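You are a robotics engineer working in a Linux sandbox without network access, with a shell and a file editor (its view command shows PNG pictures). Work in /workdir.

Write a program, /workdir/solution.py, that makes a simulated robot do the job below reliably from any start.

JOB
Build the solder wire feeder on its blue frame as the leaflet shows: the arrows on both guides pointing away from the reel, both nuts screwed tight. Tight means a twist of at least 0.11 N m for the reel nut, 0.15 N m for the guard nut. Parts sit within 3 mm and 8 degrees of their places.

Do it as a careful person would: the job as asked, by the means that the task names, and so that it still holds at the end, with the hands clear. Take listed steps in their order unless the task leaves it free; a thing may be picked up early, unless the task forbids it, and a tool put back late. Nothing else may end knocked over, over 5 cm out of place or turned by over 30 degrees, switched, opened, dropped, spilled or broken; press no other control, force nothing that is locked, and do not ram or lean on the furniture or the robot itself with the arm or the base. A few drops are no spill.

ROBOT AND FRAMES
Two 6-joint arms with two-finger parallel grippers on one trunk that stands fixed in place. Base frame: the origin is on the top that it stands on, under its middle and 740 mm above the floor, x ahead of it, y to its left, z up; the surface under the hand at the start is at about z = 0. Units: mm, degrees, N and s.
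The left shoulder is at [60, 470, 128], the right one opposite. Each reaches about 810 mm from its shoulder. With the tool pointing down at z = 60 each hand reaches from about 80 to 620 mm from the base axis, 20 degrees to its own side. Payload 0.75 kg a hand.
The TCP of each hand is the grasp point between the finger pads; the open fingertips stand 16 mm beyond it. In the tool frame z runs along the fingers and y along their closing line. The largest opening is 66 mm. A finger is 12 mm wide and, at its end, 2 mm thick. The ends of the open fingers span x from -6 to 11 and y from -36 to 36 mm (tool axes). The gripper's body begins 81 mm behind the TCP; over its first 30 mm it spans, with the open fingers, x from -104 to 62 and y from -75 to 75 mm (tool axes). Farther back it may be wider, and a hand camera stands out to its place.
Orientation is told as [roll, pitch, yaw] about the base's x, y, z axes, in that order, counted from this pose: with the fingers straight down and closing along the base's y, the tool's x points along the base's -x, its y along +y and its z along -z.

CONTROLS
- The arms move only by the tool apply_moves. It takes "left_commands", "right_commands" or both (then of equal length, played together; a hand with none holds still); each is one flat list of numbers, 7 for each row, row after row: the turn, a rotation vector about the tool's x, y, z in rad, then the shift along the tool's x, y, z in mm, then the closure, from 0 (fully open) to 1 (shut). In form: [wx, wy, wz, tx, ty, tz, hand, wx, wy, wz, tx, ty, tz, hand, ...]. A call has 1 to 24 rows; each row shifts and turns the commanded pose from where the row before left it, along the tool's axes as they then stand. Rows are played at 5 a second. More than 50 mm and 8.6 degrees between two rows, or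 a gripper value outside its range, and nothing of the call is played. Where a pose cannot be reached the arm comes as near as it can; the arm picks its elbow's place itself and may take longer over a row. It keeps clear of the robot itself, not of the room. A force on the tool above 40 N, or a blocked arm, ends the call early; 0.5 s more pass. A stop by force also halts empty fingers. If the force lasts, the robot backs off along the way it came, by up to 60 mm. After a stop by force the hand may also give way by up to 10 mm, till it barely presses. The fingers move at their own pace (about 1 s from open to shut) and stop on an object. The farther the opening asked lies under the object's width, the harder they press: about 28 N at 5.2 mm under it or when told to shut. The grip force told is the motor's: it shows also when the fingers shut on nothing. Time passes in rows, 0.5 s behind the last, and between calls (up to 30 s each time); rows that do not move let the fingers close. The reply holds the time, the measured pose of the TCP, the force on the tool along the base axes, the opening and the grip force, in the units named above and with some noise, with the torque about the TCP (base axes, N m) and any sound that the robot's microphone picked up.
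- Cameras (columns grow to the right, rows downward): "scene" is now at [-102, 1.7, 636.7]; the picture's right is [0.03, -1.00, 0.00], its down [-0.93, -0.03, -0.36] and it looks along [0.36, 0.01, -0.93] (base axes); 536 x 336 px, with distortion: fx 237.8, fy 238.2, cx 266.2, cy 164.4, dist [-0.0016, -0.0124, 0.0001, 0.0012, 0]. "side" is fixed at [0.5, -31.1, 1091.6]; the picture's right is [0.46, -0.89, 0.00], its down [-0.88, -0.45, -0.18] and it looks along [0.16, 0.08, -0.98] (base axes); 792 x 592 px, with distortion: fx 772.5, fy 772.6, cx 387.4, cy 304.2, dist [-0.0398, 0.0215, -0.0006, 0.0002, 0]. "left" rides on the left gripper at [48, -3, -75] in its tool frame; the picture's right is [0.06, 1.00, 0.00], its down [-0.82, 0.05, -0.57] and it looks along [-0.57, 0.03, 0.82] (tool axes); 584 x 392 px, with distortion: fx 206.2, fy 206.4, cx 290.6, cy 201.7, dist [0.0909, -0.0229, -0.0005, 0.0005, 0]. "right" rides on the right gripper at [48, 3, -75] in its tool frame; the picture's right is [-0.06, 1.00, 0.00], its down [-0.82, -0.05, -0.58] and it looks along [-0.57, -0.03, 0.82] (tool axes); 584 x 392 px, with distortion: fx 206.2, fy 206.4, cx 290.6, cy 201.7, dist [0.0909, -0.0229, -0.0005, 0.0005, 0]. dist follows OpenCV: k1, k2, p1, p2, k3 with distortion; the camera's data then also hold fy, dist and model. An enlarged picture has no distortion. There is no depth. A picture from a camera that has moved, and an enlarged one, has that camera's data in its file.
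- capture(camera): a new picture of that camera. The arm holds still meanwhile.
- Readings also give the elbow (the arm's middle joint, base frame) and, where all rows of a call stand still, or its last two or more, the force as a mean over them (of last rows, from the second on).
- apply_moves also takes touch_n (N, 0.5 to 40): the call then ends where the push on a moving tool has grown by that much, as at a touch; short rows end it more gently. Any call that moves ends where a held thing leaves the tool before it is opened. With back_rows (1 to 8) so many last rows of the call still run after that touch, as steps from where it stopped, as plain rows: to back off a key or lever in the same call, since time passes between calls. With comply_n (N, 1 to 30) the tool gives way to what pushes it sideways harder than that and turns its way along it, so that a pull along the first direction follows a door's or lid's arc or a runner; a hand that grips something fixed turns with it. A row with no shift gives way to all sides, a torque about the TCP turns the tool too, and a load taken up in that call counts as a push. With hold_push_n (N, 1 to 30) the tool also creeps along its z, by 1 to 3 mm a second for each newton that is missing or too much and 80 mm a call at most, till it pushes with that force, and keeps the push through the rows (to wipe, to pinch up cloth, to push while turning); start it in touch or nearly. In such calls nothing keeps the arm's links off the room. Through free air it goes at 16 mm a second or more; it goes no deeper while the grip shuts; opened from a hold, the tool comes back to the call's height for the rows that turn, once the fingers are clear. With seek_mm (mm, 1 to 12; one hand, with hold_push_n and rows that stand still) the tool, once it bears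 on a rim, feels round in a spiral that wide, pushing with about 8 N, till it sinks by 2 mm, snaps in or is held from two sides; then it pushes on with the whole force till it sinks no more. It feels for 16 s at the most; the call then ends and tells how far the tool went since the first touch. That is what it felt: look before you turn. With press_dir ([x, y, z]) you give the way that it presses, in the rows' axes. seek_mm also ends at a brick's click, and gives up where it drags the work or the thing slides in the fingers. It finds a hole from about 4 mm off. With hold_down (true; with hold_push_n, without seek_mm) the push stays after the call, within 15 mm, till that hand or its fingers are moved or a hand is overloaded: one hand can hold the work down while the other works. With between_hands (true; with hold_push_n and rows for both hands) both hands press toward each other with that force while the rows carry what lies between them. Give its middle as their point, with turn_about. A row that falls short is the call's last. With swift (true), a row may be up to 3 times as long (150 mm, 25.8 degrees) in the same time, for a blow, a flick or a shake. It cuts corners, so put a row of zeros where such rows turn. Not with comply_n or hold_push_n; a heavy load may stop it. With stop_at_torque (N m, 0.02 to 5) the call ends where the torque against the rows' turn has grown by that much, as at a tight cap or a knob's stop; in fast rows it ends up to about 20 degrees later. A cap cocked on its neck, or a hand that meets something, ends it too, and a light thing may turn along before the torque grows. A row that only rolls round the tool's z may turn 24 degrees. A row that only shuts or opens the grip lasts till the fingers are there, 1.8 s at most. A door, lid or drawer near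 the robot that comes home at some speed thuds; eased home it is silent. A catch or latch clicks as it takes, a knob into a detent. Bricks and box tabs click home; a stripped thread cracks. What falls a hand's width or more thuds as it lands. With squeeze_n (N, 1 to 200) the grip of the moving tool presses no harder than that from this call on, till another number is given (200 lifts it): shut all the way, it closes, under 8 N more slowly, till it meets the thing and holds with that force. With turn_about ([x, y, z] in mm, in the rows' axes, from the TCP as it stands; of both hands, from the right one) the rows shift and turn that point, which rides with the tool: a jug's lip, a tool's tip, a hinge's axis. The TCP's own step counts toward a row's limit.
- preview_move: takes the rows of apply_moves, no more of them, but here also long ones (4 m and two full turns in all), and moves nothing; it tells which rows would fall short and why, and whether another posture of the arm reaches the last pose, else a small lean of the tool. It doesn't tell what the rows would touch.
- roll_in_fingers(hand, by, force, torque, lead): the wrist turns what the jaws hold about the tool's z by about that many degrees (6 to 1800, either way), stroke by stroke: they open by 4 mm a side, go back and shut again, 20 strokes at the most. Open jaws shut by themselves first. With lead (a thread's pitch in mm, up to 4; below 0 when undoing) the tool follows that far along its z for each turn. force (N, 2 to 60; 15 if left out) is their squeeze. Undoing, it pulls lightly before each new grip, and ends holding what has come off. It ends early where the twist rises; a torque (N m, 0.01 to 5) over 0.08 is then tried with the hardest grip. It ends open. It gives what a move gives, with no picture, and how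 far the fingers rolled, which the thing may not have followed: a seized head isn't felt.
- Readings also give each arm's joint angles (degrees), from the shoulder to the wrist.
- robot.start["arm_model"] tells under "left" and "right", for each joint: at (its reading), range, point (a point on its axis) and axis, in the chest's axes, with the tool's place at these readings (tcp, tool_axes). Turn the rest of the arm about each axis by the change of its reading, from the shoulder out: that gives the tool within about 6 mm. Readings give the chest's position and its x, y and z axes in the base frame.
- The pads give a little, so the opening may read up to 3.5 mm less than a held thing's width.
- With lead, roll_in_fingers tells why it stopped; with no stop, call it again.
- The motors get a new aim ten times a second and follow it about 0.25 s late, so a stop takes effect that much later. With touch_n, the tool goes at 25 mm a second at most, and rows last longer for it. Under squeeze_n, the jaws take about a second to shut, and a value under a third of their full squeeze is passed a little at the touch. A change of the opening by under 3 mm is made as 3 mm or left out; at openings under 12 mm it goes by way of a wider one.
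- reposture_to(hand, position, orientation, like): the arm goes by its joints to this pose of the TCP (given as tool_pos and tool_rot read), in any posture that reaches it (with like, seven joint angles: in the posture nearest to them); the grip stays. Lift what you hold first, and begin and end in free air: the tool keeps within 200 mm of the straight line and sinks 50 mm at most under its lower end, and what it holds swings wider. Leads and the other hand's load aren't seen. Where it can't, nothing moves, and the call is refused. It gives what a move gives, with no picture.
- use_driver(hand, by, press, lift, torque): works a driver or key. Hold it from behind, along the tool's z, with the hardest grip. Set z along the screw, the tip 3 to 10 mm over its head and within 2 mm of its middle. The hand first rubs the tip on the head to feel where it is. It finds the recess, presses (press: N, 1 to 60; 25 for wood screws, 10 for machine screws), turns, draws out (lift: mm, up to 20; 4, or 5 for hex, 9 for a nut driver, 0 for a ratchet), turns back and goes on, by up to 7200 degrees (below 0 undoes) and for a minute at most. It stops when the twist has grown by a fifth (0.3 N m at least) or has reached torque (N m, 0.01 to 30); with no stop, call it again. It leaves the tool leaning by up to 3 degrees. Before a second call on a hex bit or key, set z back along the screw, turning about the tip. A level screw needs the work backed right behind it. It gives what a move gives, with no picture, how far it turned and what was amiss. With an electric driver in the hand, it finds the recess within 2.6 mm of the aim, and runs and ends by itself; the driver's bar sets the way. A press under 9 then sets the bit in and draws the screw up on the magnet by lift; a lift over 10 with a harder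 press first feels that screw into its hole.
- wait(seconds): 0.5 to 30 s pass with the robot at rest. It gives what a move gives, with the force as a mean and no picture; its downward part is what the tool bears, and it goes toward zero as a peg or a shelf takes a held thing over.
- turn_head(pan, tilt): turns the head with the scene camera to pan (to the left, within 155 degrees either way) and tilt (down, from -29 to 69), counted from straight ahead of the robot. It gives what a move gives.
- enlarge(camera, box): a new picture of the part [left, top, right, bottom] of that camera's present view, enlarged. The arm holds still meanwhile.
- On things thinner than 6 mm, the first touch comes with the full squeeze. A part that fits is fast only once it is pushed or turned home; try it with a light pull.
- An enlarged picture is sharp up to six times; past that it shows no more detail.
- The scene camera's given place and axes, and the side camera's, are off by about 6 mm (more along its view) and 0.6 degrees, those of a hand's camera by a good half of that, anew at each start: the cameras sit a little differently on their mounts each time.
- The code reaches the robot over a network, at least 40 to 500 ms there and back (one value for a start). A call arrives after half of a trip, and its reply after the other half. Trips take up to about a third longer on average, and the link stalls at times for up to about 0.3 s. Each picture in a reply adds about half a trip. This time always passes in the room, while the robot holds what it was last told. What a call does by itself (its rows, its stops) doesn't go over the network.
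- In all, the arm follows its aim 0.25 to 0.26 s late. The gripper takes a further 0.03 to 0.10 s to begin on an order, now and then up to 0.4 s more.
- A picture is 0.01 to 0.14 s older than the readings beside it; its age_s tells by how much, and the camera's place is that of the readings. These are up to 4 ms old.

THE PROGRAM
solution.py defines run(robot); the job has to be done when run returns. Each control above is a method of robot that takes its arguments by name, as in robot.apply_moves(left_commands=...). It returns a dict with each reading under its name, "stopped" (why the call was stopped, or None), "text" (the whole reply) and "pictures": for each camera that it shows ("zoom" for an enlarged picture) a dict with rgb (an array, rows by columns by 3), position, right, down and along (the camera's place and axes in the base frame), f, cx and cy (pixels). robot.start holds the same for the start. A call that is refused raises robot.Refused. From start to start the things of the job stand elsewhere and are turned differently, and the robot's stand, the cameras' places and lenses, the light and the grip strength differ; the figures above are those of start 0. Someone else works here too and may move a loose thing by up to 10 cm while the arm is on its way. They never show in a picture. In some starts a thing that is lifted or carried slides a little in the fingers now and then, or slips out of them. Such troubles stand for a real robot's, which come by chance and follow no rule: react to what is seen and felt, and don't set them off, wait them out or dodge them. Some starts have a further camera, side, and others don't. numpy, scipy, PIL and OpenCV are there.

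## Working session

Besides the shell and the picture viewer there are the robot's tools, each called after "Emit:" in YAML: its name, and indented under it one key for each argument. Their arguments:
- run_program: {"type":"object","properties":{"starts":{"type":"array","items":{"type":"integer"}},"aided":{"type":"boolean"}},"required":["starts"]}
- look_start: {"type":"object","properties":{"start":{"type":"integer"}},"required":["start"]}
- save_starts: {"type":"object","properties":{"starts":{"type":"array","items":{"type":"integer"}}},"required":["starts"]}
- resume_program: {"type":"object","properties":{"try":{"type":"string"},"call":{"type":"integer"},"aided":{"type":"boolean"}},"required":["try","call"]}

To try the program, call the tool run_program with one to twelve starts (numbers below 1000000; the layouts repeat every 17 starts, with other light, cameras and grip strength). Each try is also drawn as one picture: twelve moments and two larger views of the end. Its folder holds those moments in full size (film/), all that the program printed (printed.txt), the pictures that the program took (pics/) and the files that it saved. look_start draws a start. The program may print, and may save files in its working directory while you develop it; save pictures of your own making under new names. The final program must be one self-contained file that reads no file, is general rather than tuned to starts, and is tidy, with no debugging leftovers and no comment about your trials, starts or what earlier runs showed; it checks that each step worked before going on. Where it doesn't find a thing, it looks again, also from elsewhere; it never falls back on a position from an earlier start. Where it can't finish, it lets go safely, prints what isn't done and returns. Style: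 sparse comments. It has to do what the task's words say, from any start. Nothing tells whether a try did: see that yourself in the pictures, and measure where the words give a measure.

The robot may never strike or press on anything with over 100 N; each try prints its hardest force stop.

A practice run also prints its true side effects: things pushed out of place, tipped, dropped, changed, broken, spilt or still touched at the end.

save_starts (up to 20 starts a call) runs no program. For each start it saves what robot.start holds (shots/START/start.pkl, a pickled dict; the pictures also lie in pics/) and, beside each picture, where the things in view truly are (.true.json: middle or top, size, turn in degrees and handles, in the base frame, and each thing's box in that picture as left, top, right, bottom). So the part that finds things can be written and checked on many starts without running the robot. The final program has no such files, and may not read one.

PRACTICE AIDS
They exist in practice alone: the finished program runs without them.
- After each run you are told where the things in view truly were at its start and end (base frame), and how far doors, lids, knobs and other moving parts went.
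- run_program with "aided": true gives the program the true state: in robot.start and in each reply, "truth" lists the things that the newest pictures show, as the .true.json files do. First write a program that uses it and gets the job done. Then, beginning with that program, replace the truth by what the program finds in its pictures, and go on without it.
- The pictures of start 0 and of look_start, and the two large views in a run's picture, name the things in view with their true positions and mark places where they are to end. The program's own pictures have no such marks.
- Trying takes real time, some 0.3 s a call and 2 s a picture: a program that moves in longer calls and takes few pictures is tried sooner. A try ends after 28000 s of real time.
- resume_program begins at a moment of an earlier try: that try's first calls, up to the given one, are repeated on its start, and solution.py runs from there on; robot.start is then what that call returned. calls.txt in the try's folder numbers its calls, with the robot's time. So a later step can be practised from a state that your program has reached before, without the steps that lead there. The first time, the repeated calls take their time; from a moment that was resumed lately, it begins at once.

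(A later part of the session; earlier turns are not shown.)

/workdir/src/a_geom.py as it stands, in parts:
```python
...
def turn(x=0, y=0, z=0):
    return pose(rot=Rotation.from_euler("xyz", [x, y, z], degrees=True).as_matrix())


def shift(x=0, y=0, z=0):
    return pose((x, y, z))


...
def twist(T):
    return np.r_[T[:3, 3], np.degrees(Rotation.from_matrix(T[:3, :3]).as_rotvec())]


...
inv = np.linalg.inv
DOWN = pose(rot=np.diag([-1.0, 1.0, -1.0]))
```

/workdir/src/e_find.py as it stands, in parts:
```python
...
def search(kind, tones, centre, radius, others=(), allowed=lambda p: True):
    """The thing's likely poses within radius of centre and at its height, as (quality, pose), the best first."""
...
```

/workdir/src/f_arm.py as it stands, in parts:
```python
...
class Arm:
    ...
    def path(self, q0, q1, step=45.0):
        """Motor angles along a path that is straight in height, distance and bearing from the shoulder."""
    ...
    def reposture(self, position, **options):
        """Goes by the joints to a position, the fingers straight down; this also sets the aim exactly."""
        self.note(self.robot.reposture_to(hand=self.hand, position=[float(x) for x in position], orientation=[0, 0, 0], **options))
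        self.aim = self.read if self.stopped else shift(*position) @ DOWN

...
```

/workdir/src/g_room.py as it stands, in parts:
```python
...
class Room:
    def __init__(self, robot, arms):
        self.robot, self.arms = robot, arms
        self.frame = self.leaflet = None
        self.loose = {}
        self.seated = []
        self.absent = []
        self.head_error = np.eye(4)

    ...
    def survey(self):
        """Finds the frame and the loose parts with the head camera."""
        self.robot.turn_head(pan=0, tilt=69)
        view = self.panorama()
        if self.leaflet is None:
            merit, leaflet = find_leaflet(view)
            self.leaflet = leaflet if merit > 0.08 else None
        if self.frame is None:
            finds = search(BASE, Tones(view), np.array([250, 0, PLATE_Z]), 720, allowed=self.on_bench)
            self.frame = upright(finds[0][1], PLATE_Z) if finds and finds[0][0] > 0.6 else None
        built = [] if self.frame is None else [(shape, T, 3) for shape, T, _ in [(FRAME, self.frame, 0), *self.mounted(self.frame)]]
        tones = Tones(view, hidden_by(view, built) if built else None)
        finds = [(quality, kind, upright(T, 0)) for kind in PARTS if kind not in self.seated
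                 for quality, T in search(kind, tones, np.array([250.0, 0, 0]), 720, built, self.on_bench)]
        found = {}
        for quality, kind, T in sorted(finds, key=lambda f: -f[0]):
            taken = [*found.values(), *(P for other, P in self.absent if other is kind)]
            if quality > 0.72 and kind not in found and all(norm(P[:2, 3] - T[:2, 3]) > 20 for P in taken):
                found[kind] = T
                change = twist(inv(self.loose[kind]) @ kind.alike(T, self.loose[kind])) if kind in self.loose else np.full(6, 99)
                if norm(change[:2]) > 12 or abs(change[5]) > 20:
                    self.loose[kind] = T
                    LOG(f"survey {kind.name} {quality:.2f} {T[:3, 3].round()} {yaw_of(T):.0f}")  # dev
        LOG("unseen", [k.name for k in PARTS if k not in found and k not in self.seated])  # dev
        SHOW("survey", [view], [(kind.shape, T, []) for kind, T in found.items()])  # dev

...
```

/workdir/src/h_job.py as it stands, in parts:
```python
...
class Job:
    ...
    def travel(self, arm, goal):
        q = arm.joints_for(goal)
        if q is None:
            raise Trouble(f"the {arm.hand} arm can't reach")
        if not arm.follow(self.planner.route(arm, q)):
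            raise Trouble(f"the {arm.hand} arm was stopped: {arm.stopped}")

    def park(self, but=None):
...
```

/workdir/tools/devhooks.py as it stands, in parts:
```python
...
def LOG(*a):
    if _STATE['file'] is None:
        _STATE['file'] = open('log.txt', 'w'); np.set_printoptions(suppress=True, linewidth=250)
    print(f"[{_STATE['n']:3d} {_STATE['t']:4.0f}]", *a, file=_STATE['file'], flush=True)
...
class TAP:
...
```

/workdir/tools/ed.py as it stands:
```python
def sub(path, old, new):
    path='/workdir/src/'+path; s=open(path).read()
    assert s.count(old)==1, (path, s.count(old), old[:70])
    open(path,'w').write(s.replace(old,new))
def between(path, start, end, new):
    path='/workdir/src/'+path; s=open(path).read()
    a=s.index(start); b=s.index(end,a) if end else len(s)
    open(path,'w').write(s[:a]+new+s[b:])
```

```bash
cd /workdir && cat src/a_geom.py src/b_shape.py src/c_view.py src/e_find.py
```

```text
"""Builds the solder wire feeder with two arms, guided by the head and hand cameras."""
import collections
import functools
import itertools
import re

import cv2
import numpy as np
from scipy.optimize import least_squares
from scipy.spatial import ConvexHull
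from scipy.spatial.transform import Rotation


# ---------------------------------------------------------------- poses (4 x 4, mm and degrees)

def pose(p=(0, 0, 0), rot=None):
    T = np.eye(4)
    T[:3, 3] = p
    if rot is not None:
        T[:3, :3] = rot
    return T


def turn(x=0, y=0, z=0):
    return pose(rot=Rotation.from_euler("xyz", [x, y, z], degrees=True).as_matrix())


def shift(x=0, y=0, z=0):
    return pose((x, y, z))


def apply(T, X):
    return np.asarray(X, float) @ T[:3, :3].T + T[:3, 3]


def twist(T):
    return np.r_[T[:3, 3], np.degrees(Rotation.from_matrix(T[:3, :3]).as_rotvec())]


def untwist(d):
    return pose(d[:3], Rotation.from_rotvec(np.radians(d[3:])).as_matrix())


def yaw_of(T):
    return np.degrees(np.arctan2(T[1, 0] - T[0, 1], T[0, 0] + T[1, 1]))


def tilt_of(T):
    return np.degrees(np.arccos(np.clip(T[2, 2], -1, 1)))


def upright(T, z):
    return shift(*T[:2, 3], z) @ turn(z=yaw_of(T))


def wrap(a, period=360):
    return (a + period / 2) % period - period / 2


def norm(v):
    return np.linalg.norm(v, axis=-1)


inv = np.linalg.inv
DOWN = pose(rot=np.diag([-1.0, 1.0, -1.0]))


# ---------------------------------------------------------------- shapes made of convex solids

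def ring(x, y, z, r, n=24, phase=0):
    a = np.radians(phase + np.arange(n) * 360 / n)
    return np.c_[x + r * np.cos(a), y + r * np.sin(a), np.full(n, float(z))]


def lathe(x, y, profile, n=24, phase=0):
    return np.vstack([ring(x, y, z, r, n, phase) for r, z in profile])


def rect(x0, x1, y0, y1, z, corner=0.0):
    if not corner:
        return np.array([[x0, y0, z], [x1, y0, z], [x1, y1, z], [x0, y1, z]], float)
    centres = [(x1 - corner, y1 - corner), (x0 + corner, y1 - corner), (x0 + corner, y0 + corner), (x1 - corner, y0 + corner)]
    return np.vstack([ring(x, y, z, corner, 8, 90 * k)[:3] for k, (x, y) in enumerate(centres)])


def block(x0, x1, y0, y1, z0, z1, bevel=0.0, corner=0.0):
    if not bevel:
        return np.vstack([rect(x0, x1, y0, y1, z, corner) for z in (z0, z1)])
    inner = [rect(x0 + bevel, x1 - bevel, y0 + bevel, y1 - bevel, z, corner / 2) for z in (z0, z1)]
    return np.vstack(inner + [rect(x0, x1, y0, y1, z, corner) for z in (z0 + bevel, z1 - bevel)])


def rod(x0, x1, y, z, r0, r1):
    return lathe(-z, y, [(r0, x0), (r1, x1)], 12)[:, [2, 1, 0]] * [1, 1, -1]


class Shape:
    """Solids give outlines and hide things; marks are closed lines on them, bores lie just under a top.

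    Each comes with a weight that tells how well its edges show in a picture.
    """

    def __init__(self, solids, marks=(), bores=()):
        self.first_bore = sum(len(v) for v, _ in [*solids, *marks])
        marks = [*marks, *bores]
        groups = [v for v, _ in solids] + [v for v, _ in marks]
        ends = np.cumsum([len(v) for v in groups])
        index = [np.arange(e - len(v), e) for e, v in zip(ends, groups)]
        self.points = np.vstack(groups)
        self.solids = [(i, w) for i, (_, w) in zip(index, solids)]
        self.marks = [(i, w) for i, (_, w) in zip(index[len(solids):], marks)]
        self.planes = [np.unique(ConvexHull(v).equations.round(4), axis=0) for v, _ in solids]
        self.balls = [(v.mean(0), norm(v - v.mean(0)).max()) for v, _ in solids]

    def solid(self, k):
        return self.points[self.solids[k][0]]

    def skin(self):
        """Points along the edges between each solid's corners, some 6 mm apart."""
        points = []
        for k in range(len(self.solids)):
            corners = self.solid(k)
            pairs = corners[ConvexHull(corners).simplices[:, [0, 1, 1, 2, 2, 0]].reshape(-1, 2)]
            points += [np.linspace(a, b, int(norm(a - b) / 6) + 2) for a, b in pairs]
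        points = np.vstack(points)
        return points[np.unique(np.round(points / 4), axis=0, return_index=True)[1]]

    def distance(self, X):
        """How near the nearest of the points X comes, at least."""
        return min((X @ planes[:, :3].T + planes[:, 3]).max(1).min() for planes in self.planes) if len(X) else np.inf

    def hides(self, eye, X, margin=-0.05, skip=None):
        """Which of the points X are out of sight from eye (both in the shape's own frame)."""
        hidden = np.zeros(len(X), bool)
        ray = X - eye
        unit = ray / norm(ray)[:, None]
        for k, (planes, (centre, radius)) in enumerate(zip(self.planes, self.balls)):
            near = ~hidden & (norm(np.cross(unit, centre - eye)) < radius + 2 * abs(margin))
            if skip is not None:
                near &= skip != k
            if not near.any():
                continue
            height = planes[:, :3] @ eye + planes[:, 3] - margin
            rate = ray[near] @ planes[:, :3].T
            t = -height / np.where(np.abs(rate) < 1e-9, 1e-9, rate)
            enter = np.where(rate < 0, t, 0).max(1)
            leave = np.where(rate >= 0, t, 1).min(1)
            hidden[np.flatnonzero(near)[enter < leave]] = True
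        return hidden

    def edges(self, view, T):
        """Vertex pairs of the outlines and marks, with their weights and solids (-1 for marks)."""
        cam = apply(inv(view.pose) @ T, self.points)
        out = []
        for k, (index, weight) in enumerate(self.solids):
            if weight and cam[index, 2].min() > 3:
                flat = (cam[index, :2] / cam[index, 2:]).astype(np.float32)
                loop = index[cv2.convexHull(flat, returnPoints=False).ravel()]
                out.append(np.c_[loop, np.roll(loop, -1), np.tile([weight, k], (len(loop), 1))])
        for index, weight in self.marks:
            if cam[index, 2].min() > 3:
                out.append(np.c_[index, np.roll(index, -1), np.tile([weight, -1], (len(index), 1))])
        return np.vstack(out) if out else np.zeros((0, 4))


# ---------------------------------------------------------------- pictures and edge fitting

class View:
    """A picture with its lens, and its camera's pose as the robot reads it."""

    def __init__(self, picture):
        self.rgb = np.asarray(picture["rgb"], np.float32)
        self.smooth = cv2.GaussianBlur(self.rgb, (0, 0), 0.7)
        axes = np.array([picture["right"], picture["down"], picture["along"]], float).T
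        self.pose = pose(picture["position"], Rotation.from_matrix(axes).as_matrix())
        self.f = np.array([picture["f"], picture.get("fy", picture["f"])], float)
        self.centre = np.array([picture["cx"], picture["cy"]], float)
        self.dist = np.array(picture.get("dist", np.zeros(5)), float)
        self.size = np.array(self.rgb.shape[1::-1])

    def pixels(self, X):
        cam = apply(inv(self.pose), X)
        x, y = np.moveaxis(np.clip(cam[..., :2] / np.maximum(cam[..., 2:], 1e-3), -1.75, 1.75), -1, 0)
        k1, k2, p1, p2, k3 = self.dist
        r2 = x * x + y * y
        held = np.minimum(r2, 3.0)
        gain = 1 + held * (k1 + held * (k2 + held * k3))
        bent = [x * gain + 2 * p1 * x * y + p2 * (r2 + 2 * x * x), y * gain + p1 * (r2 + 2 * y * y) + 2 * p2 * x * y]
        return np.stack(bent, -1) * self.f + self.centre

    def rays(self, uv):
        lens = np.array([[self.f[0], 0, self.centre[0]], [0, self.f[1], self.centre[1]], [0, 0, 1]])
        flat = cv2.undistortPoints(np.array(uv, float).reshape(-1, 1, 2), lens, self.dist).reshape(-1, 2)
        return np.c_[flat, np.ones(len(flat))] @ self.pose[:3, :3].T

    def on_plane(self, uv, z, T=np.eye(4)):
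        """Where pixels meet the plane at height z of the frame T, in that frame."""
        eye, rays = apply(inv(T), self.pose[:3, 3]), self.rays(uv) @ T[:3, :3]
        return eye + rays * ((z - eye[2]) / np.minimum(rays[:, 2], -1e-3))[:, None]

    def inside(self, uv, margin=0):
        return np.all((uv >= margin) & (uv <= self.size - 1 - margin), axis=-1)

    def sample(self, image, uv):
        uv = uv.astype(np.float32)
        return cv2.remap(image, uv[..., 0], uv[..., 1], cv2.INTER_LINEAR, borderMode=cv2.BORDER_REPLICATE)


class Trace:
    """Points on a shape's visible edges in one view, and the picture's edges across each of them."""

    def __init__(self, shape, T, view, others=(), spacing=4.0):
        self.view = view
        edges = shape.edges(view, T)
        i, j = edges[:, 0].astype(int), edges[:, 1].astype(int)
        world = apply(T, shape.points)
        depth = apply(inv(view.pose), world)[:, 2]
        span = norm(world[i] - world[j]) * view.f[0] / np.minimum(depth[i], depth[j]).clip(40)
        span = np.where(span < 30, norm(view.pixels(world[i]) - view.pixels(world[j])), span)
        total = np.r_[0, np.cumsum(span)]
        at = np.arange(spacing / 2, total[-1], spacing)
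        e = np.searchsorted(total, at, side="right") - 1
        t = (at - total[e]) / span[e]
        X = world[i[e]] * (1 - t[:, None]) + world[j[e]] * t[:, None]
        keep = view.inside(view.pixels(X), 3)
        eye = view.pose[:3, 3]
        raised = apply(inv(T), X) + np.outer(i[e] >= shape.first_bore, [0, 0, 1.5])
        keep[keep] = ~shape.hides(apply(inv(T), eye), raised[keep], skip=edges[e[keep], 3])
        for other, To, margin in others:
            keep[keep] = ~other.hides(apply(inv(To), eye), apply(inv(To), X[keep]), margin)
        e, X = e[keep], X[keep]
        self.i, self.j, self.t = i[e], j[e], t[keep]
        self.weight, self.solid = edges[e, 2], edges[e, 3].astype(int)
        self.local = apply(inv(T), X)
        self.uv = view.pixels(X)
        way = world[self.j] - world[self.i]
        along = view.pixels(X + 0.1 * way / norm(way)[:, None]) - self.uv
        self.along = along / norm(along)[:, None].clip(1e-9)
        self.normal = self.along[:, ::-1] * [1, -1]
        self.px_per_mm = view.f[0] / norm(X - eye)

    def search(self, reach, key=None):
        """Offsets and strengths of the edges within reach pixels; key is the thing's colour map."""
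        steps = np.arange(-int(reach) - 3, int(reach) + 4, dtype=float)
        line = self.uv[:, None] + self.normal[:, None] * steps[:, None]
        strips = [self.view.sample(self.view.smooth, line + self.along[:, None] * d) for d in (-1.5, 0, 1.5)]
        colour = np.mean(strips, axis=0)
        slope = norm(colour[:, 2:] - colour[:, :-2])
        left, mid, right = slope[:, :-2], slope[:, 1:-1], slope[:, 2:]
        peak = (mid >= left) & (mid > right) & self.view.inside(line[:, 2:-2], 1)
        self.offsets = steps[2:-2] + 0.5 * (left - right) / np.minimum(left - 2 * mid + right, -1e-6) * peak
        contrast = mid / (12 + 0.12 * colour[:, 2:-2].max(-1))
        self.strength = peak * contrast ** 2 / (1 + contrast ** 2)
        if key is not None:
            inner = self.view.sample(key, line)
            drop = (inner[:, :-4] - inner[:, 4:]).clip(0, 1)
            self.strength *= np.where(self.solid[:, None] >= 0, 0.3 + 0.7 * np.sqrt(drop), 1)

    def match(self, T, sigma):
        """Distance of each point to its likeliest edge (px) and how well that edge fits, from 0 to 1."""
        moved = ((self.view.pixels(apply(T, self.local)) - self.uv) * self.normal).sum(1)
        gap = self.offsets - moved[:, None]
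        merit = self.strength * np.exp(-0.5 * (gap / np.reshape(sigma, (-1, 1))) ** 2)
        best = merit.argmax(1)
        rows = np.arange(len(best))
        return gap[rows, best], merit[rows, best]

    def jacobian(self, T, axes):
        """Pixels across the edge for each mm and degree that the thing moves along and about axes."""
        X = apply(T, self.local)
        here = self.view.pixels(X)
        grad = np.stack([((self.view.pixels(X + 0.01 * a) - here) * self.normal).sum(1) * 100 for a in axes[:3, :3].T], 1)
        return np.c_[grad, np.radians(np.cross(apply(inv(axes), X), grad))]


class Fit:
    """Moves a shape from the pose prior until its edges lie on those of the pictures.

    spread is the prior's uncertainty (3 x mm, 3 x degrees) along and about axes. score tells how well the
    edges fit, from 0 to 1, and weakest the same for those that fix its x or its y.
    """

    def __init__(self, shape, views, prior, spread, axes=None, others=(), reach=(3, 1.2, 0.5), key=None, start=None):
        axes = prior if axes is None else axes
        stiffness = np.diag(1 / np.square(np.asarray(spread, float)))
        T = prior if start is None else start
        self.pose, self.score, self.weakest, self.count, self.spread = T, 0.0, 0.0, 0, np.asarray(spread, float)
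        for mm in reach:
            traces = [t for t in (Trace(shape, T, v, others) for v in views) if len(t.uv) > 3]
            if not traces:
                return
            for t in traces:
                t.reach = float(np.clip(mm * np.median(t.px_per_mm), 2.0, 40))
                t.search(t.reach * 1.5, key(t.view) if key else None)
            for narrow in (0.8, 0.6, 0.45, 0.35, 0.35):
                H = stiffness.copy()
                g = -stiffness @ twist(inv(axes) @ T @ inv(prior) @ axes)
                for t in traces:
                    gap, merit = t.match(T, max(t.reach * narrow, 0.8))
                    J = t.jacobian(T, axes)
                    w = 0.25 * merit * t.weight / (0.3 ** 2 + (0.12 * t.px_per_mm) ** 2 + (0.1 * t.reach) ** 2)
                    H += J.T @ (J * w[:, None])
                    g += J.T @ (w * gap)
                T = axes @ untwist(np.linalg.solve(H, g)) @ inv(axes) @ T
        merit = np.concatenate([t.match(T, np.hypot(0.7, 0.2 * t.px_per_mm))[1] for t in traces])
        weight = np.concatenate([t.weight for t in traces])
        self.pose, self.traces, self.count = T, traces, len(weight)
        self.score = float(merit @ weight / weight.sum())
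        telling = np.vstack([t.jacobian(T, T)[:, :2] / t.px_per_mm[:, None] for t in traces]) ** 2 * weight[:, None]
        self.weakest = float((merit @ telling / (telling.sum(0) + 5)).min())
        self.spread = np.sqrt(np.diag(inv(H)))



def best_of(fits):
    return max(fits, key=lambda fit: fit.score)


def hidden_by(view, others):
    """Which pixels of a picture the given shapes cover."""
    width, height = view.size
    uv = np.stack(np.meshgrid(np.arange(1.5, width, 4), np.arange(1.5, height, 4)), -1)
    eye = view.pose[:3, 3]
    X = eye + 600 * view.rays(uv)
    hidden = np.any([shape.hides(apply(inv(T), eye), apply(inv(T), X), margin) for shape, T, margin in others], axis=0)
    return cv2.resize(hidden.reshape(uv.shape[:2]).astype(np.uint8), (int(width), int(height)), interpolation=cv2.INTER_NEAREST)


# ---------------------------------------------------------------- finding things

def band(x, low, high, soft):
    return np.clip(np.minimum(x - low, high - x) / soft + 0.5, 0, 1)


class Tones:
    """Hue, chroma and local brightness of a picture, balanced on the grey bench."""

    def __init__(self, view, hidden=None):
        self.view = view
        self.clear = np.ones(view.rgb.shape[:2], np.float32) if hidden is None else 1 - hidden.astype(np.float32)
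        log = np.log(view.smooth + 10)
        light = log.mean(-1)
        tint = log - light[..., None]
        grey = (norm(tint) < 0.25) & (light > np.log(60)) & (self.clear > 0)
        if grey.sum() < 100:
            grey[:] = True
        log = log - np.median(tint[grey], axis=0)
        red, yellow = log[..., 0] - log[..., 1], log[..., 1] - log[..., 2]
        self.hue, self.chroma = np.degrees(np.arctan2(yellow, red)), np.hypot(red, yellow)
        bench = np.median(light[grey])
        filled = np.where((self.clear > 0) & (self.chroma < 0.3) & (light > bench - 0.5), light, bench)
        window = int(np.clip(55 * view.f[0] / view.pose[2, 3], 10, 120)) * 2 + 1
        self.light = light - cv2.medianBlur((filled * 45).astype(np.uint8), window) / np.float32(45)

    def tinted(self, hue, width, low, high=9):
        return band(wrap(self.hue - hue), -width, width, 8) * band(self.chroma, low, high, 0.4 * low)

    def dark(self):
        return band(self.light, -9, -0.5, 0.3) * band(self.chroma, -1, 0.3, 0.1)

    def bright(self):
        return band(self.light, 0.12, 9, 0.16) * band(self.chroma, -1, 0.25, 0.1)


def flatten(view, image, z, centre, half, cell):
    """The picture laid on the level plane at z: a square map with x along its columns and y along its rows."""
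    steps = np.arange(-half, half + 1) * cell
    x, y = np.meshgrid(centre[0] + steps, centre[1] + steps)
    uv = view.pixels(np.stack([x, y, np.full_like(x, z)], -1))
    return view.sample(image.astype(np.float32), uv) * view.inside(uv)


def stencil(kind, T, eye, z, half, cell):
    """The outline of the coloured patches, as flatten would show it, and a rim round it."""
    inner = np.zeros((2 * half + 1,) * 2, np.uint8)
    for patch in kind.patches:
        X = apply(T, patch)
        flat = (eye + (X - eye) * ((z - eye[2]) / (X[:, 2:] - eye[2])) - apply(T, kind.middle))[:, :2] / cell + half
        cv2.fillConvexPoly(inner, cv2.convexHull((flat * 16).astype(np.int32)), 1, shift=4)
    rim = cv2.dilate(inner, np.ones((3, 3), np.uint8), iterations=int(6 / cell)) - inner
    return inner.astype(np.float32), rim.astype(np.float32)


def search(kind, tones, centre, radius, others=(), allowed=lambda p: True):
    """The thing's likely poses within radius of centre and at its height, as (quality, pose), the best first."""
    view, cell = tones.view, 1.5 if kind.size < 100 else 3.0
    z, eye = centre[2] + kind.face, view.pose[:3, 3]
    half, play = int((kind.size + 12) / cell) + 6, int((0.5 * kind.size + 8) / cell)
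    whole = int(radius / cell) + half + play
    clear = flatten(view, tones.clear, z, centre, whole, cell)
    key = flatten(view, kind.key(tones), z, centre, whole, cell) * clear
    sigma = kind.blob / cell
    blobs = cv2.GaussianBlur(key, (0, 0), sigma) - cv2.GaussianBlur(key, (0, 0), 2 * sigma)
    peaks = np.argwhere((blobs >= cv2.dilate(blobs, np.ones((int(2 * sigma) + 3,) * 2))) & (blobs > 0.05))
    peaks = [p for p in peaks if norm(p - whole) * cell < radius and allowed(centre[:2] + (p[::-1] - whole) * cell)]
    matches = []
    for row, col in sorted(peaks, key=lambda p: -blobs[tuple(p)])[:16]:
        window = np.s_[row - half - play:row + half + play + 1, col - half - play:col + half + play + 1]
        middle = shift(*(centre[:2] + (np.array([col, row]) - whole) * cell), centre[2])
        tries = []
        for yaw in range(0, kind.period, 6 if kind.size > 30 else 12) if kind.period > 60 else [0]:
            T = middle @ turn(z=yaw) @ shift(*-kind.middle)
            inner, rim = (cv2.matchTemplate(key[window], m, cv2.TM_CCORR)
                          / np.maximum(cv2.matchTemplate(clear[window], m, cv2.TM_CCORR), 0.6 * m.sum())
                          for m in stencil(kind, T, eye, z, half, cell))
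            _, match, _, at = cv2.minMaxLoc(inner - rim)
            tries.append((match, shift(*(np.array(at) - play) * cell) @ T))
        matches += [t for k, t in enumerate(tries) if t[0] >= max(tries[k - 1][0], tries[(k + 1) % len(tries)][0], 0.15)]

    def rated(match, T):
        T = shift(z=centre[2] - T[2, 3]) @ T
        fit = Fit(kind.shape, [view], T, kind.spread(8, 5, 1, 12), others=others, reach=(4, 2, 1))
        return (fit.score + 0.4 * match + kind.arrow(view, fit.pose)) * (fit.count > 20), fit.pose, match

    turns = {60: [0, 15, 30, 45], 180: [0, 180]}.get(kind.period, [0])
    found = [rated(m, T @ turn(z=yaw)) for m, T in sorted(matches, key=lambda m: -m[0])[:10] for yaw in turns]
    for _, T, match in sorted(found, key=lambda f: -f[0])[:2]:
        found += [rated(match, T @ shift(*step)) for step in ring(0, 0, 0, 4, 6)]
    return [f[:2] for f in sorted(found, key=lambda f: -f[0])]


def find_leaflet(view):
    """The pose of the leaflet's lower edge: where a wide stretch of fine print begins."""
    grey = np.log(view.smooth.mean(-1) + 10)
    lines = cv2.morphologyEx(grey, cv2.MORPH_BLACKHAT, np.ones((7, 7), np.uint8)) > 0.12
    half, cell, centre = 110, 4.0, np.array([450.0, 0.0])
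    busy = flatten(view, cv2.GaussianBlur(cv2.dilate(lines.astype(np.float32), np.ones((5, 5))), (0, 0), 2), 0, centre, half, cell)
    best = (0, None)
    for yaw in range(-24, 25, 2):
        turned = cv2.warpAffine(busy, cv2.getRotationMatrix2D((half, half), yaw, 1), busy.shape)
        across = cv2.blur(turned, (1, 105))
        edge = np.roll(cv2.blur(across, (3, 1)), -1, 1) - np.roll(cv2.blur(across, (9, 1)), 5, 1)
        deep = np.roll(cv2.blur(across, (31, 1)), -15, 1)
        _, merit, _, at = cv2.minMaxLoc((edge * deep)[:, 40:-40])
        if merit > best[0]:
            best = (merit, shift(*centre) @ turn(z=yaw) @ shift((at[0] + 40 - half) * cell, (at[1] - half) * cell))
    return best
```

```bash
cd /workdir && ls exp | head -50; cat exp/near.py; head -c 2500 runs/020_start3/printed.txt; cat tools/build.py
```

```text
arm.py
base.py
e7.py
e8.py
kin.py
mount4.pkl
mount6.pkl
mount7.py
near.py
parts1.pkl
reach.py
screw1.py
screw2.py
screw3.py
slip1.py

def run(robot):
    robot = TAP(robot)
    job = Job(robot); arm = job.arms[0]
    for a in job.arms: a.reposture(a.read[:3, 3] + [-20, 30 * a.side, 25])
    job.park()
    job.room.survey()
    kind = PARTS[-1]; part = job.room.loose[kind]
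    LOG(part[:3, 3])
    def probe(path):
        aims = [arm.aim] + [arm.chain.forward(q) for q in path]
        steps = [twist(inv(a) @ b) for a, b in zip(aims, aims[1:])]
        rows = [float(x) for d in steps for x in (*np.radians(d[3:]), *d[:3], 0)]
        t = robot.preview_move(left_commands=rows)["text"]
        m = re.search(r"row (\d+): (.*?); short by ([\d.]+)", t)
        return f"{m[1]}/{len(path)} {m[3]}" if m else "ok"
    out = part[:2, 3] - arm.shoulder[:2]
    for g in kind.all_grasps:
        for yaw in range(0, 360, 30):
            tool = part @ turn(z=yaw) @ g.tool
            above = arm.joints_for(arm.raised(tool))
            if above is None: continue
            down = arm.joints_for(tool, above + arm.offsets)
            if down is None: continue
            route = job.planner.route(arm, above)
            route = route[::-1][::len(route) // 17 + 1][::-1]
            rad = np.r_[out / norm(out), 0]
            LOG(f"yaw {yaw} lean {tool[:3, 2] @ rad:.2f} y {tool[:3, 1] @ rad:.2f} x {tool[:3, 0] @ rad:.2f} q {down.round()} cost {job.planner.cost(arm, tool, g.width, job.room.obstacles(kind)):.0f}", probe(route + arm.path(above, down, 25)))
import sys,glob
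s=''.join(open(f).read() for f in sorted(glob.glob('/workdir/src/*.py')))
if 'final' in sys.argv: s=''.join(l for l in s.splitlines(True) if not l.rstrip().endswith('# dev'))
else: s+=open('/workdir/tools/devhooks.py').read()+''.join(open(f).read() for f in sys.argv[1:])
compile(s,'solution.py','exec'); open('/workdir/solution.py','w').write(s); print(len(s.splitlines()),'lines')
```

View /workdir/start0/pics/000_side.png

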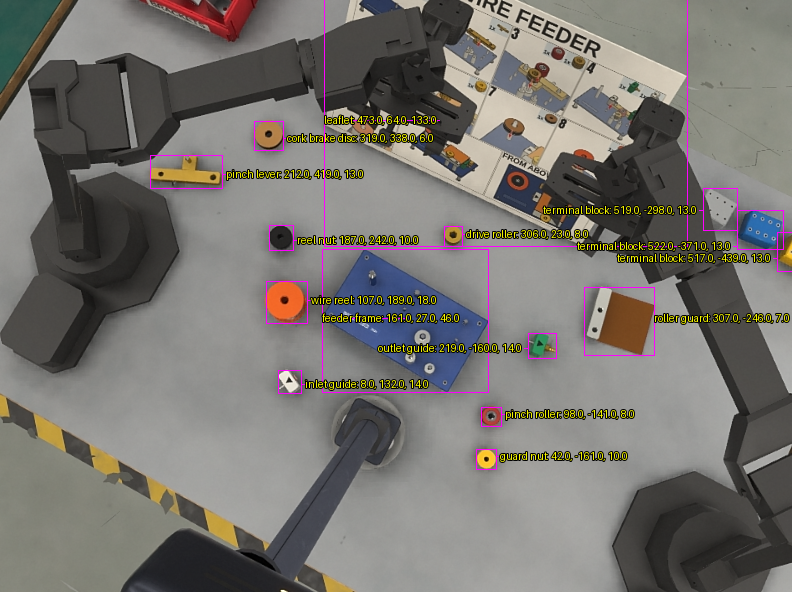

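```bash
cd /workdir && cat > exp/near2.py <<'EOF'

def run(robot):
    robot = TAP(robot)
    job = Job(robot); arm = job.arms[0]
    for a in job.arms: a.reposture(a.read[:3, 3] + [-20, 30 * a.side, 25])
    job.park()
    shown = set()
    for bearing in (-80, -55, -15):
        u = np.array([np.cos(np.radians(bearing)), np.sin(np.radians(bearing)), 0])
        S = np.r_[arm.shoulder[:2], 0]
        job.travel(arm, shift(*(S + 260 * u + [0, 0, 170])) @ turn(z=bearing) @ DOWN)
        for lean in (0, 20):
          for yaw in (0, 45, 90, 135, -45, -90, -135):
            res = []
            for z in (18, 45, 70, 100, 150):
                def P(r):
                    return shift(*(S + r * u + [0, 0, z])) @ turn(z=bearing) @ turn(y=lean) @ turn(z=yaw) @ DOWN
                rs = np.arange(240, 89, -7.0)
                aims = [arm.aim] + [P(r) for r in rs]
                steps = [twist(inv(a) @ b) for a, b in zip(aims, aims[1:])]
                rows = [float(x) for d in steps for x in (*np.radians(d[3:]), *d[:3], 0)]
                t = robot.preview_move(left_commands=rows)["text"]
                m = re.search(r"row (\d+): (.*?); short by ([\d.]+)", t)
                if m and m[2] not in shown:
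                    shown.add(m[2]); LOG(t[:400])
                res.append(f"{rs[int(m[1]) - 1] + float(m[3]):.0f}" if m else "ok")
            LOG(bearing, lean, yaw, res, f"zr {P(200)[:3, 2] @ u:.2f} xr {P(200)[:3, 0] @ u:.2f}")
EOF
python3 tools/build.py exp/near2.py
```

```text
1661 lines
```

Emit:
run_program:
  starts: [3]

```text
start 3: the program ran to its end; ended at 27 s after 219 calls; force stops 0; side effects: none; picture: runs/021_start3/film.png
truly, at the start (base frame, mm): feeder frame middle [310.0, -77.0, 46.0], turned -149.0 degrees; cork brake disc middle [201.0, 192.0, 6.0], turned 56.0 degrees; wire reel middle [290.0, 222.0, 18.0], turned 39.0 degrees; pinch lever middle [397.0, 289.0, 13.0], turned -126.0 degrees; drive roller middle [133.0, -342.0, 8.0], turned -80.0 degrees; pinch roller middle [381.0, -221.0, 8.0], turned 172.0 degrees; inlet guide middle [302.0, -343.0, 14.0], turned -89.0 degrees; outlet guide middle [114.0, -239.0, 14.0], turned 56.0 degrees; roller guard middle [422.0, -360.0, 7.0], turned 173.0 degrees; reel nut middle [88.0, 335.0, 10.0], turned 153.0 degrees; guard nut middle [246.0, -226.0, 10.0], turned -122.0 degrees; corner bracket middle [567.0, 458.0, 22.0], turned -89.0 degrees; corner bracket middle [567.0, 510.0, 22.0], turned -93.0 degrees; corner bracket middle [568.0, 405.0, 22.0], turned -92.0 degrees; spare bracket bin middle [590.0, 460.0, 35.0], turned -88.0 degrees; corner bracket middle [610.0, 462.0, 22.0], turned -85.0 degrees
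truly, at the end (base frame, mm): feeder frame middle [310.0, -77.0, 46.0], turned -149.0 degrees; cork brake disc middle [201.0, 192.0, 6.0], turned 56.0 degrees; wire reel middle [290.0, 222.0, 18.0], turned 39.0 degrees; pinch lever middle [397.0, 289.0, 13.0], turned -126.0 degrees; drive roller middle [133.0, -342.0, 8.0], turned -80.0 degrees; pinch roller middle [381.0, -221.0, 8.0], turned 172.0 degrees; inlet guide middle [302.0, -343.0, 14.0], turned -89.0 degrees; outlet guide middle [114.0, -239.0, 14.0], turned 56.0 degrees; roller guard middle [422.0, -360.0, 7.0], turned 173.0 degrees; reel nut middle [88.0, 335.0, 10.0], turned 153.0 degrees; guard nut middle [246.0, -226.0, 10.0], turned -122.0 degrees; corner bracket middle [568.0, 405.0, 22.0], turned -92.0 degrees; corner bracket middle [567.0, 458.0, 22.0], turned -89.0 degrees; corner bracket middle [567.0, 510.0, 22.0], turned -93.0 degrees; spare bracket bin middle [590.0, 460.0, 35.0], turned -88.0 degrees; corner bracket middle [613.0, 410.0, 22.0], turned -85.0 degrees
```

```bash
cd /workdir && cut -c1-420 runs/021_start3/log.txt | head -70
```

```text
[  4    4] parked left jump [ 3.5  0.1  0.8  0.   1.  -0. ] drift [ 0.8  0.5 -0.4] bias [-0.  -0.3 -0.4  0.   0.1  0. ]
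[  6    6] parked right jump [ 2.3 -0.3  0.9 -0.   0.9 -0.2] drift [ 0.4 -0.1  0.3] bias [-0.3 -0.2 -0.3  0.  -0.1 -0.2]
[  8    9] left hand would fall short: row 14, 15, 16, 17, 18, 19, 20, 21, 22 (row 14: the arm would meet the robot's body; short by 4.0 mm and 0.0 degrees; no clear posture reaches the last pose from here)
[ 12    9] -80 0 0 ['153', '130', '122', '117', 'ok'] zr 0.00 xr -1.00
[ 17    9] -80 0 45 ['164', '158', '147', '133', 'ok'] zr 0.00 xr -0.71
[ 22    9] -80 0 90 ['167', '165', '157', '142', 'ok'] zr 0.00 xr -0.00
[ 27    9] -80 0 135 ['167', '165', '152', '134', 'ok'] zr 0.00 xr 0.71
[ 32    9] -80 0 -45 ['168', '166', '152', '139', 'ok'] zr 0.00 xr -0.71
[ 37    9] -80 0 -90 ['167', '165', '156', '140', 'ok'] zr 0.00 xr -0.00
[ 42    9] -80 0 -135 ['164', '158', '144', '129', 'ok'] zr 0.00 xr 0.71
[ 47    9] -80 20 0 ['116', '122', '122', '122', 'ok'] zr -0.34 xr -0.94
[ 52    9] -80 20 45 ['146', '142', '140', '100', 'ok'] zr -0.34 xr -0.66
[ 57    9] -80 20 90 ['149', '149', '146', '106', 'ok'] zr -0.34 xr -0.00
[ 62    9] -80 20 135 ['148', '147', '142', '99', 'ok'] zr -0.34 xr 0.66
[ 67    9] -80 20 -45 ['150', '147', '145', '104', 'ok'] zr -0.34 xr -0.66
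[ 72    9] -80 20 -90 ['149', '149', '146', '105', 'ok'] zr -0.34 xr -0.00
[ 77    9] -80 20 -135 ['145', '142', '138', 'ok', 'ok'] zr -0.34 xr 0.66
[ 83   15] -55 0 0 ['138', '131', '126', '122', 'ok'] zr 0.00 xr -1.00
[ 88   15] -55 0 45 ['175', '168', '157', '146', 'ok'] zr 0.00 xr -0.71
[ 93   15] -55 0 90 ['175', '173', '162', '148', 'ok'] zr 0.00 xr -0.00
[ 98   15] -55 0 135 ['163', '157', '144', '128', 'ok'] zr 0.00 xr 0.71
[103   15] -55 0 -45 ['164', '155', '146', '137', 'ok'] zr 0.00 xr -0.71
[108   15] -55 0 -90 ['175', '173', '163', '149', 'ok'] zr 0.00 xr -0.00
[113   15] -55 0 -135 ['175', '170', '156', '140', 'ok'] zr 0.00 xr 0.71
[118   15] -55 20 0 ['122', '127', '128', '117', 'ok'] zr -0.34 xr -0.94
[123   15] -55 20 45 ['157', '152', '152', '100', 'ok'] zr -0.34 xr -0.66
[128   15] -55 20 90 ['157', '156', '154', '106', 'ok'] zr -0.34 xr -0.00
[133   15] -55 20 135 ['144', '140', '137', '102', 'ok'] zr -0.34 xr 0.66
[138   15] -55 20 -45 ['147', '143', '143', '105', 'ok'] zr -0.34 xr -0.66
[143   15] -55 20 -90 ['157', '157', '154', '105', 'ok'] zr -0.34 xr -0.00
[148   15] -55 20 -135 ['155', '152', '148', 'ok', 'ok'] zr -0.34 xr 0.66
[154   22] -15 0 0 ['138', '131', '126', '122', 'ok'] zr 0.00 xr -1.00
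[159   22] -15 0 45 ['165', '158', '146', '137', 'ok'] zr 0.00 xr -0.71
[164   22] -15 0 90 ['175', '173', '162', '150', 'ok'] zr 0.00 xr -0.00
[169   22] -15 0 135 ['175', '170', '156', '140', 'ok'] zr 0.00 xr 0.71
[174   22] -15 0 -45 ['176', '169', '157', '146', 'ok'] zr 0.00 xr -0.71
[179   22] -15 0 -90 ['175', '173', '162', '148', 'ok'] zr 0.00 xr -0.00
[184   22] -15 0 -135 ['164', '158', '146', '129', 'ok'] zr 0.00 xr 0.71
[189   22] -15 20 0 ['122', '128', '128', '117', 'ok'] zr -0.34 xr -0.94
[194   22] -15 20 45 ['147', '144', '143', '105', 'ok'] zr -0.34 xr -0.66
[199   22] -15 20 90 ['157', '157', '154', '106', 'ok'] zr -0.34 xr -0.00
[204   22] -15 20 135 ['155', '152', '148', '99', 'ok'] zr -0.34 xr 0.66
[209   22] -15 20 -45 ['157', '153', '152', '103', 'ok'] zr -0.34 xr -0.66
[214   22] -15 20 -90 ['157', '157', '154', '105', 'ok'] zr -0.34 xr -0.00
[219   22] -15 20 -135 ['145', '142', '138', '102', 'ok'] zr -0.34 xr 0.66
```

```bash
cd /workdir && cut -c1-220 runs/020_start3/log.txt | sed -n 12,60p
```

```text
[ 17    8] survey drive roller 0.97 [ 130. -337.    0.] 30
[ 17    8] unseen []
[ 17    8] [ 82.66038631 360.44074508   0.        ]
[ 18    8] yaw 0 lean 0.00 y -0.98 x -0.20 q [ 78. -35. 163.   0.  52.  78.] cost inf 10/13 21.0
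[ 19    8] yaw 30 lean 0.00 y -0.95 x 0.32 q [ 78. -35. 163.   0.  52. 108.] cost inf 10/13 21.0
[ 20    8] yaw 60 lean 0.00 y -0.66 x 0.75 q [ 78. -35. 163.   0.  52. 138.] cost inf 12/15 21.0
[ 21    8] yaw 90 lean 0.00 y -0.20 x 0.98 q [ 78. -35. 163.   0.  52. 168.] cost inf 16/19 19.0
[ 22    8] yaw 120 lean 0.00 y 0.32 x 0.95 q [  78.  -35.  163.   -0.   52. -162.] cost inf 19/22 14.0
[ 23    8] yaw 150 lean 0.00 y 0.75 x 0.66 q [  78.  -35.  163.   -0.   52. -132.] cost inf 17/20 20.0
[ 24    8] yaw 180 lean 0.00 y 0.98 x 0.20 q [  78.  -35.  163.   -0.   52. -102.] cost inf 15/18 20.0
[ 25    8] yaw 210 lean 0.00 y 0.95 x -0.32 q [ 78. -35. 163.  -0.  52. -72.] cost inf 13/16 21.0
[ 26    8] yaw 240 lean 0.00 y 0.66 x -0.75 q [ 78. -35. 163.  -0.  52. -42.] cost inf 19/22 20.0
[ 27    8] yaw 270 lean 0.00 y 0.20 x -0.98 q [ 78. -35. 163.  -0.  52. -12.] cost inf 15/18 20.0
[ 28    8] yaw 300 lean 0.00 y -0.32 x -0.95 q [ 78. -35. 163.   0.  52.  18.] cost inf 11/14 16.0
[ 29    8] yaw 330 lean 0.00 y -0.75 x -0.66 q [ 78. -35. 163.   0.  52.  48.] cost inf 10/13 21.0
[ 30    8] yaw 0 lean 0.08 y -0.98 x -0.19 q [118. -28. 163. -23.  58. 132.] cost inf 10/13 21.0
[ 31    8] yaw 30 lean -0.12 y -0.95 x 0.29 q [107. -20. 157. -17.  60. 148.] cost inf 10/13 21.0
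[ 32    8] yaw 60 lean -0.28 y -0.66 x 0.69 q [ 96. -15. 153. -10.  62. 162.] cost inf 12/15 21.0
[ 33    8] yaw 150 lean -0.25 y 0.75 x 0.62 q [  58.  -16.  154.   12.   62. -159.] cost inf 18/21 18.0
[ 34    8] yaw 180 lean -0.08 y 0.98 x 0.19 q [  47.  -21.  158.   18.   60. -145.] cost inf 16/19 23.0
[ 35    8] yaw 210 lean 0.12 y 0.95 x -0.29 q [  37.  -31.  164.   24.   58. -128.] cost inf 14/17 22.0
[ 36    8] yaw 240 lean 0.28 y 0.66 x -0.69 q [  33.  -45.  170.   26.   57. -102.] cost inf 11/15 9.0
[ 37    8] yaw 300 lean 0.36 y -0.32 x -0.88 q [114. -61. 174. -21.  55.  64.] cost inf 11/15 5.0
[ 38    8] yaw 330 lean 0.25 y -0.75 x -0.62 q [124. -41. 169. -26.  57. 110.] cost inf 8/13 5.0
[ 39    8] yaw 0 lean -0.08 y -0.98 x -0.19 q [ 47. -21. 158.  18.  60.  35.] cost inf 10/13 21.0
[ 40    8] yaw 30 lean 0.12 y -0.95 x 0.29 q [ 37. -31. 164.  24.  58.  52.] cost inf 10/13 21.0
[ 41    8] yaw 60 lean 0.28 y -0.66 x 0.69 q [ 33. -45. 170.  27.  57.  77.] cost inf 11/15 12.0
[ 42    8] yaw 120 lean 0.36 y 0.32 x 0.88 q [ 114.  -61.  174.  -22.   55. -116.] cost inf 19/23 17.0
[ 43    8] yaw 150 lean 0.25 y 0.75 x 0.62 q [124. -41. 169. -27.  57. -70.] cost inf 17/21 24.0
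[ 44    8] yaw 180 lean 0.08 y 0.98 x 0.19 q [118. -28. 163. -23.  58. -48.] cost inf 16/19 23.0
[ 45    8] yaw 210 lean -0.12 y 0.95 x -0.29 q [107. -20. 157. -17.  60. -32.] cost inf 14/17 20.0
[ 46    8] yaw 240 lean -0.28 y 0.66 x -0.69 q [ 96. -15. 153. -10.  62. -18.] cost inf 12/15 20.0
[ 47    8] yaw 270 lean -0.37 y 0.20 x -0.91 q [ 83. -13. 151.  -3.  63.  -5.] cost 14 16/19 18.0
[ 48    8] yaw 300 lean -0.36 y -0.32 x -0.88 q [ 71. -13. 151.   4.  63.   8.] cost 17 12/15 14.0
[ 49    8] yaw 330 lean -0.25 y -0.75 x -0.62 q [ 58. -16. 154.  12.  62.  21.] cost inf 10/13 20.0
```

```bash
cd /workdir && cat > /tmp/e1.py <<'EOF'
import sys; sys.path.insert(0,'/workdir/tools')
from ed import *
G='src/g_room.py'; H='src/h_job.py'; P='src/d_parts.py'; A='src/f_arm.py'
sub(G,'''        self.loose = {}
        self.seated = []''','''        self.loose, self.glimpsed = {}, {}
        self.seated = []''')
between(G,'''                found[kind] = T
''','''                    self.loose[kind] = T
''','''                found[kind] = T
                if kind not in self.loose or all(kind.differs(T, old[kind]) for old in (self.loose, self.glimpsed) if kind in old):
''')
EOF
cat tools/ed.py
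```

```text
def sub(path, old, new):
    path='/workdir/src/'+path; s=open(path).read()
    assert s.count(old)==1, (path, s.count(old), old[:70])
    open(path,'w').write(s.replace(old,new))
def between(path, start, end, new):
    path='/workdir/src/'+path; s=open(path).read()
    a=s.index(start); b=s.index(end,a) if end else len(s)
    open(path,'w').write(s[:a]+new+s[b:])
```

```bash
cd /workdir && grep -h "STOP\|tight\|stroke" runs/017_start14/log.txt | cut -c1-200 | tail -50; grep -o "The call ended[^\"]*\|stopped[^\"]*" runs/017_start14/calls.txt | sort | uniq -c | sort -rn | head; cat tools/devhooks.py
```

```text
[ 95  124] STOP stopped in row 5 (left hand): the force on the tool changed by as much as was asked; the commanded pose now lies on the row's line, as far along as the tool got
[305  315] STOP stopped in row 2 (right hand): the force on the tool changed by as much as 
[349  353] STOP stopped in row 4 (right hand): the force on the tool changed by as much as 
[408  397] stroke -52 158 Tz 0.09 F [ 1.   4.1 -2.7] gap 24.3
[415  410] stroke -152 157 Tz 0.11 F [-0.8 -1.  -0.5] gap 24.9
[422  422] stroke -151 158 Tz 0.05 F [ 0.4 -5.9  0.5] gap 24.4
[429  434] stroke -150 158 Tz 0.07 F [-1.3 -4.7 -0.1] gap 24.4
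[436  445] stroke -150 158 Tz 0.05 F [-0.9 -5.7  1. ] gap 24.9
[442  455] stroke -152 158 Tz 0.08 F [1.3 4.3 0. ] gap 24.6
[449  468] stroke -150 157 Tz 0.09 F [ 0.1 -1.4  5.1] gap 24.4
[455  477] STOP stopped in row 7 (right hand): the torque grew by the amount asked; the com
[455  477] stroke -152 -28 Tz -0.22 F [ 0.   0.7 -0.1] gap 24.4
[471  492]   tighten -137 [0.28 0.2  0.12] gap 24.1
[472  493]   tighten -129 [0.14] gap 23.6
[474  496]   tighten -116 [0.25 0.2 ] gap 22.6
[474  496] tight 0.145 friction 0.080 strained 0
[489  509]   tighten -137 [0.25 0.18] gap 24.3
[490  510]   tighten -130 [0.16] gap 24.1
[492  512]   tighten -118 [0.27 0.18] gap 23.2
[493  513]   tighten -112 [0.2] gap 22.6
[493  513] tight 0.145 friction 0.080 strained 0
[505  524]   tighten -137 [0.25 0.17] gap 24.3
[506  525]   tighten -129 [0.13] gap 24.1
[507  527]   tighten -115 [0.14] gap 22.9
[508  528]   tighten -102 [0.1] gap 21.0
[508  528] tight 0.130 friction 0.080 strained 0
[532  549] STOP stopped in row 2 (right hand): the torque grew by the amount asked; the com
[532  549] stroke -37 -32 Tz -0.18 F [-0.7 -1.  -1.3] gap 24.3
[538  555]   tighten -62 [0.14] gap 24.4
[542  559]   tighten -50 [0.32 0.19 0.2  0.11] gap 24.1
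[546  562]   tighten -43 [0.34 0.27 0.2  0.18] gap 24.4
[550  566]   tighten -39 [0.38 0.3  0.21 0.18] gap 24.4
[554  569]   tighten -36 [0.36 0.23 0.23 0.17] gap 24.4
[558  573]   tighten -32 [0.35 0.24 0.21 0.18] gap 24.8
[559  574]   tighten -28 [0.11] gap 24.8
[563  578]   tighten -13 [0.32 0.19 0.19 0.17] gap 23.8
[563  578] tight 0.197 friction 0.070 strained 37
[710  692] STOP stopped in row 3 (left hand): the force on the tool changed by as much as w
[716  697] stroke -50 149 Tz 0.06 F [-0.4  1.9 -1.8] gap 32.2
[726  713] stroke -159 149 Tz 0.06 F [ 0.5 -0.3  1.2] gap 31.9
[736  727] stroke -159 150 Tz 0.06 F [-2.4  5.4  0.4] gap 31.9
[746  740] stroke -160 150 Tz 0.09 F [-2.6  7.4 -0.2] gap 32.1
[756  754] stroke -159 150 Tz 0.09 F [ 2.1 -1.8  2.1] gap 32.2
[766  770] stroke -159 150 Tz 0.08 F [-0.5  2.8 -0.5] gap 32.1
[776  784] stroke -159 150 Tz 0.1 F [0.7 0.2 2.4] gap 32.1
[786  797] STOP stopped in row 10 (left hand): the torque grew by the amount asked; the com
[786  797] stroke -159 21 Tz -0.19 F [-2.1  6.6  2. ] gap 30.4
[799  810]   tighten -147 [0.3  0.26 0.23 0.25] gap 30.4
[799  810] tight 0.180 friction 0.080 strained 15


_STATE = dict(n=0, t=0.0, pic=0, file=None)
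def LOG(*a):
    if _STATE['file'] is None:
        _STATE['file'] = open('log.txt', 'w'); np.set_printoptions(suppress=True, linewidth=250)
    print(f"[{_STATE['n']:3d} {_STATE['t']:4.0f}]", *a, file=_STATE['file'], flush=True)
def SHOW(tag, views, items, arm=None, kind=None):
    import pickle
    _STATE['pic'] += 1
    out = []
    for view in views:
        im = view.rgb.astype(np.uint8).copy()
        for shape, T, others in items:
            t = Trace(shape, T, view, others, spacing=5.0)
            for (u, v), s in zip(t.uv, t.solid):
                cv2.circle(im, (int(u * 16), int(v * 16)), 10, (0, 255, 0) if s >= 0 else (255, 0, 255), -1, cv2.LINE_AA, 4)
        out.append(im)
    out = [cv2.resize(o, out[0].shape[1::-1]) for o in out]
    cv2.imwrite(f"v{_STATE['n']:03d}_{tag}.jpg", np.hstack(out)[..., ::-1])
    with open('fits.pkl', 'ab') as f:
        pickle.dump(dict(n=_STATE['n'], tag=tag, poses=[v.pose for v in views], f=[v.f[0] for v in views], tool=getattr(views[0], 'tool', None), T=[i[1] for i in items], gap=arm and arm.gap, hand=arm and arm.hand, kind=kind and kind.name), f)
class TAP:
    def __init__(s, robot): s._r = robot; s.start = robot.start; s.Refused = robot.Refused
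    def __getattr__(s, name):
        def call(**k):
            _STATE['n'] += 1
            r = getattr(s._r, name)(**k); _STATE['t'] = r.get('time_s', _STATE['t'])
            if 'left_finger_gap' in r: _STATE['gap'] = (r['left_finger_gap'], r['right_finger_gap'])
            return r
        return call
```

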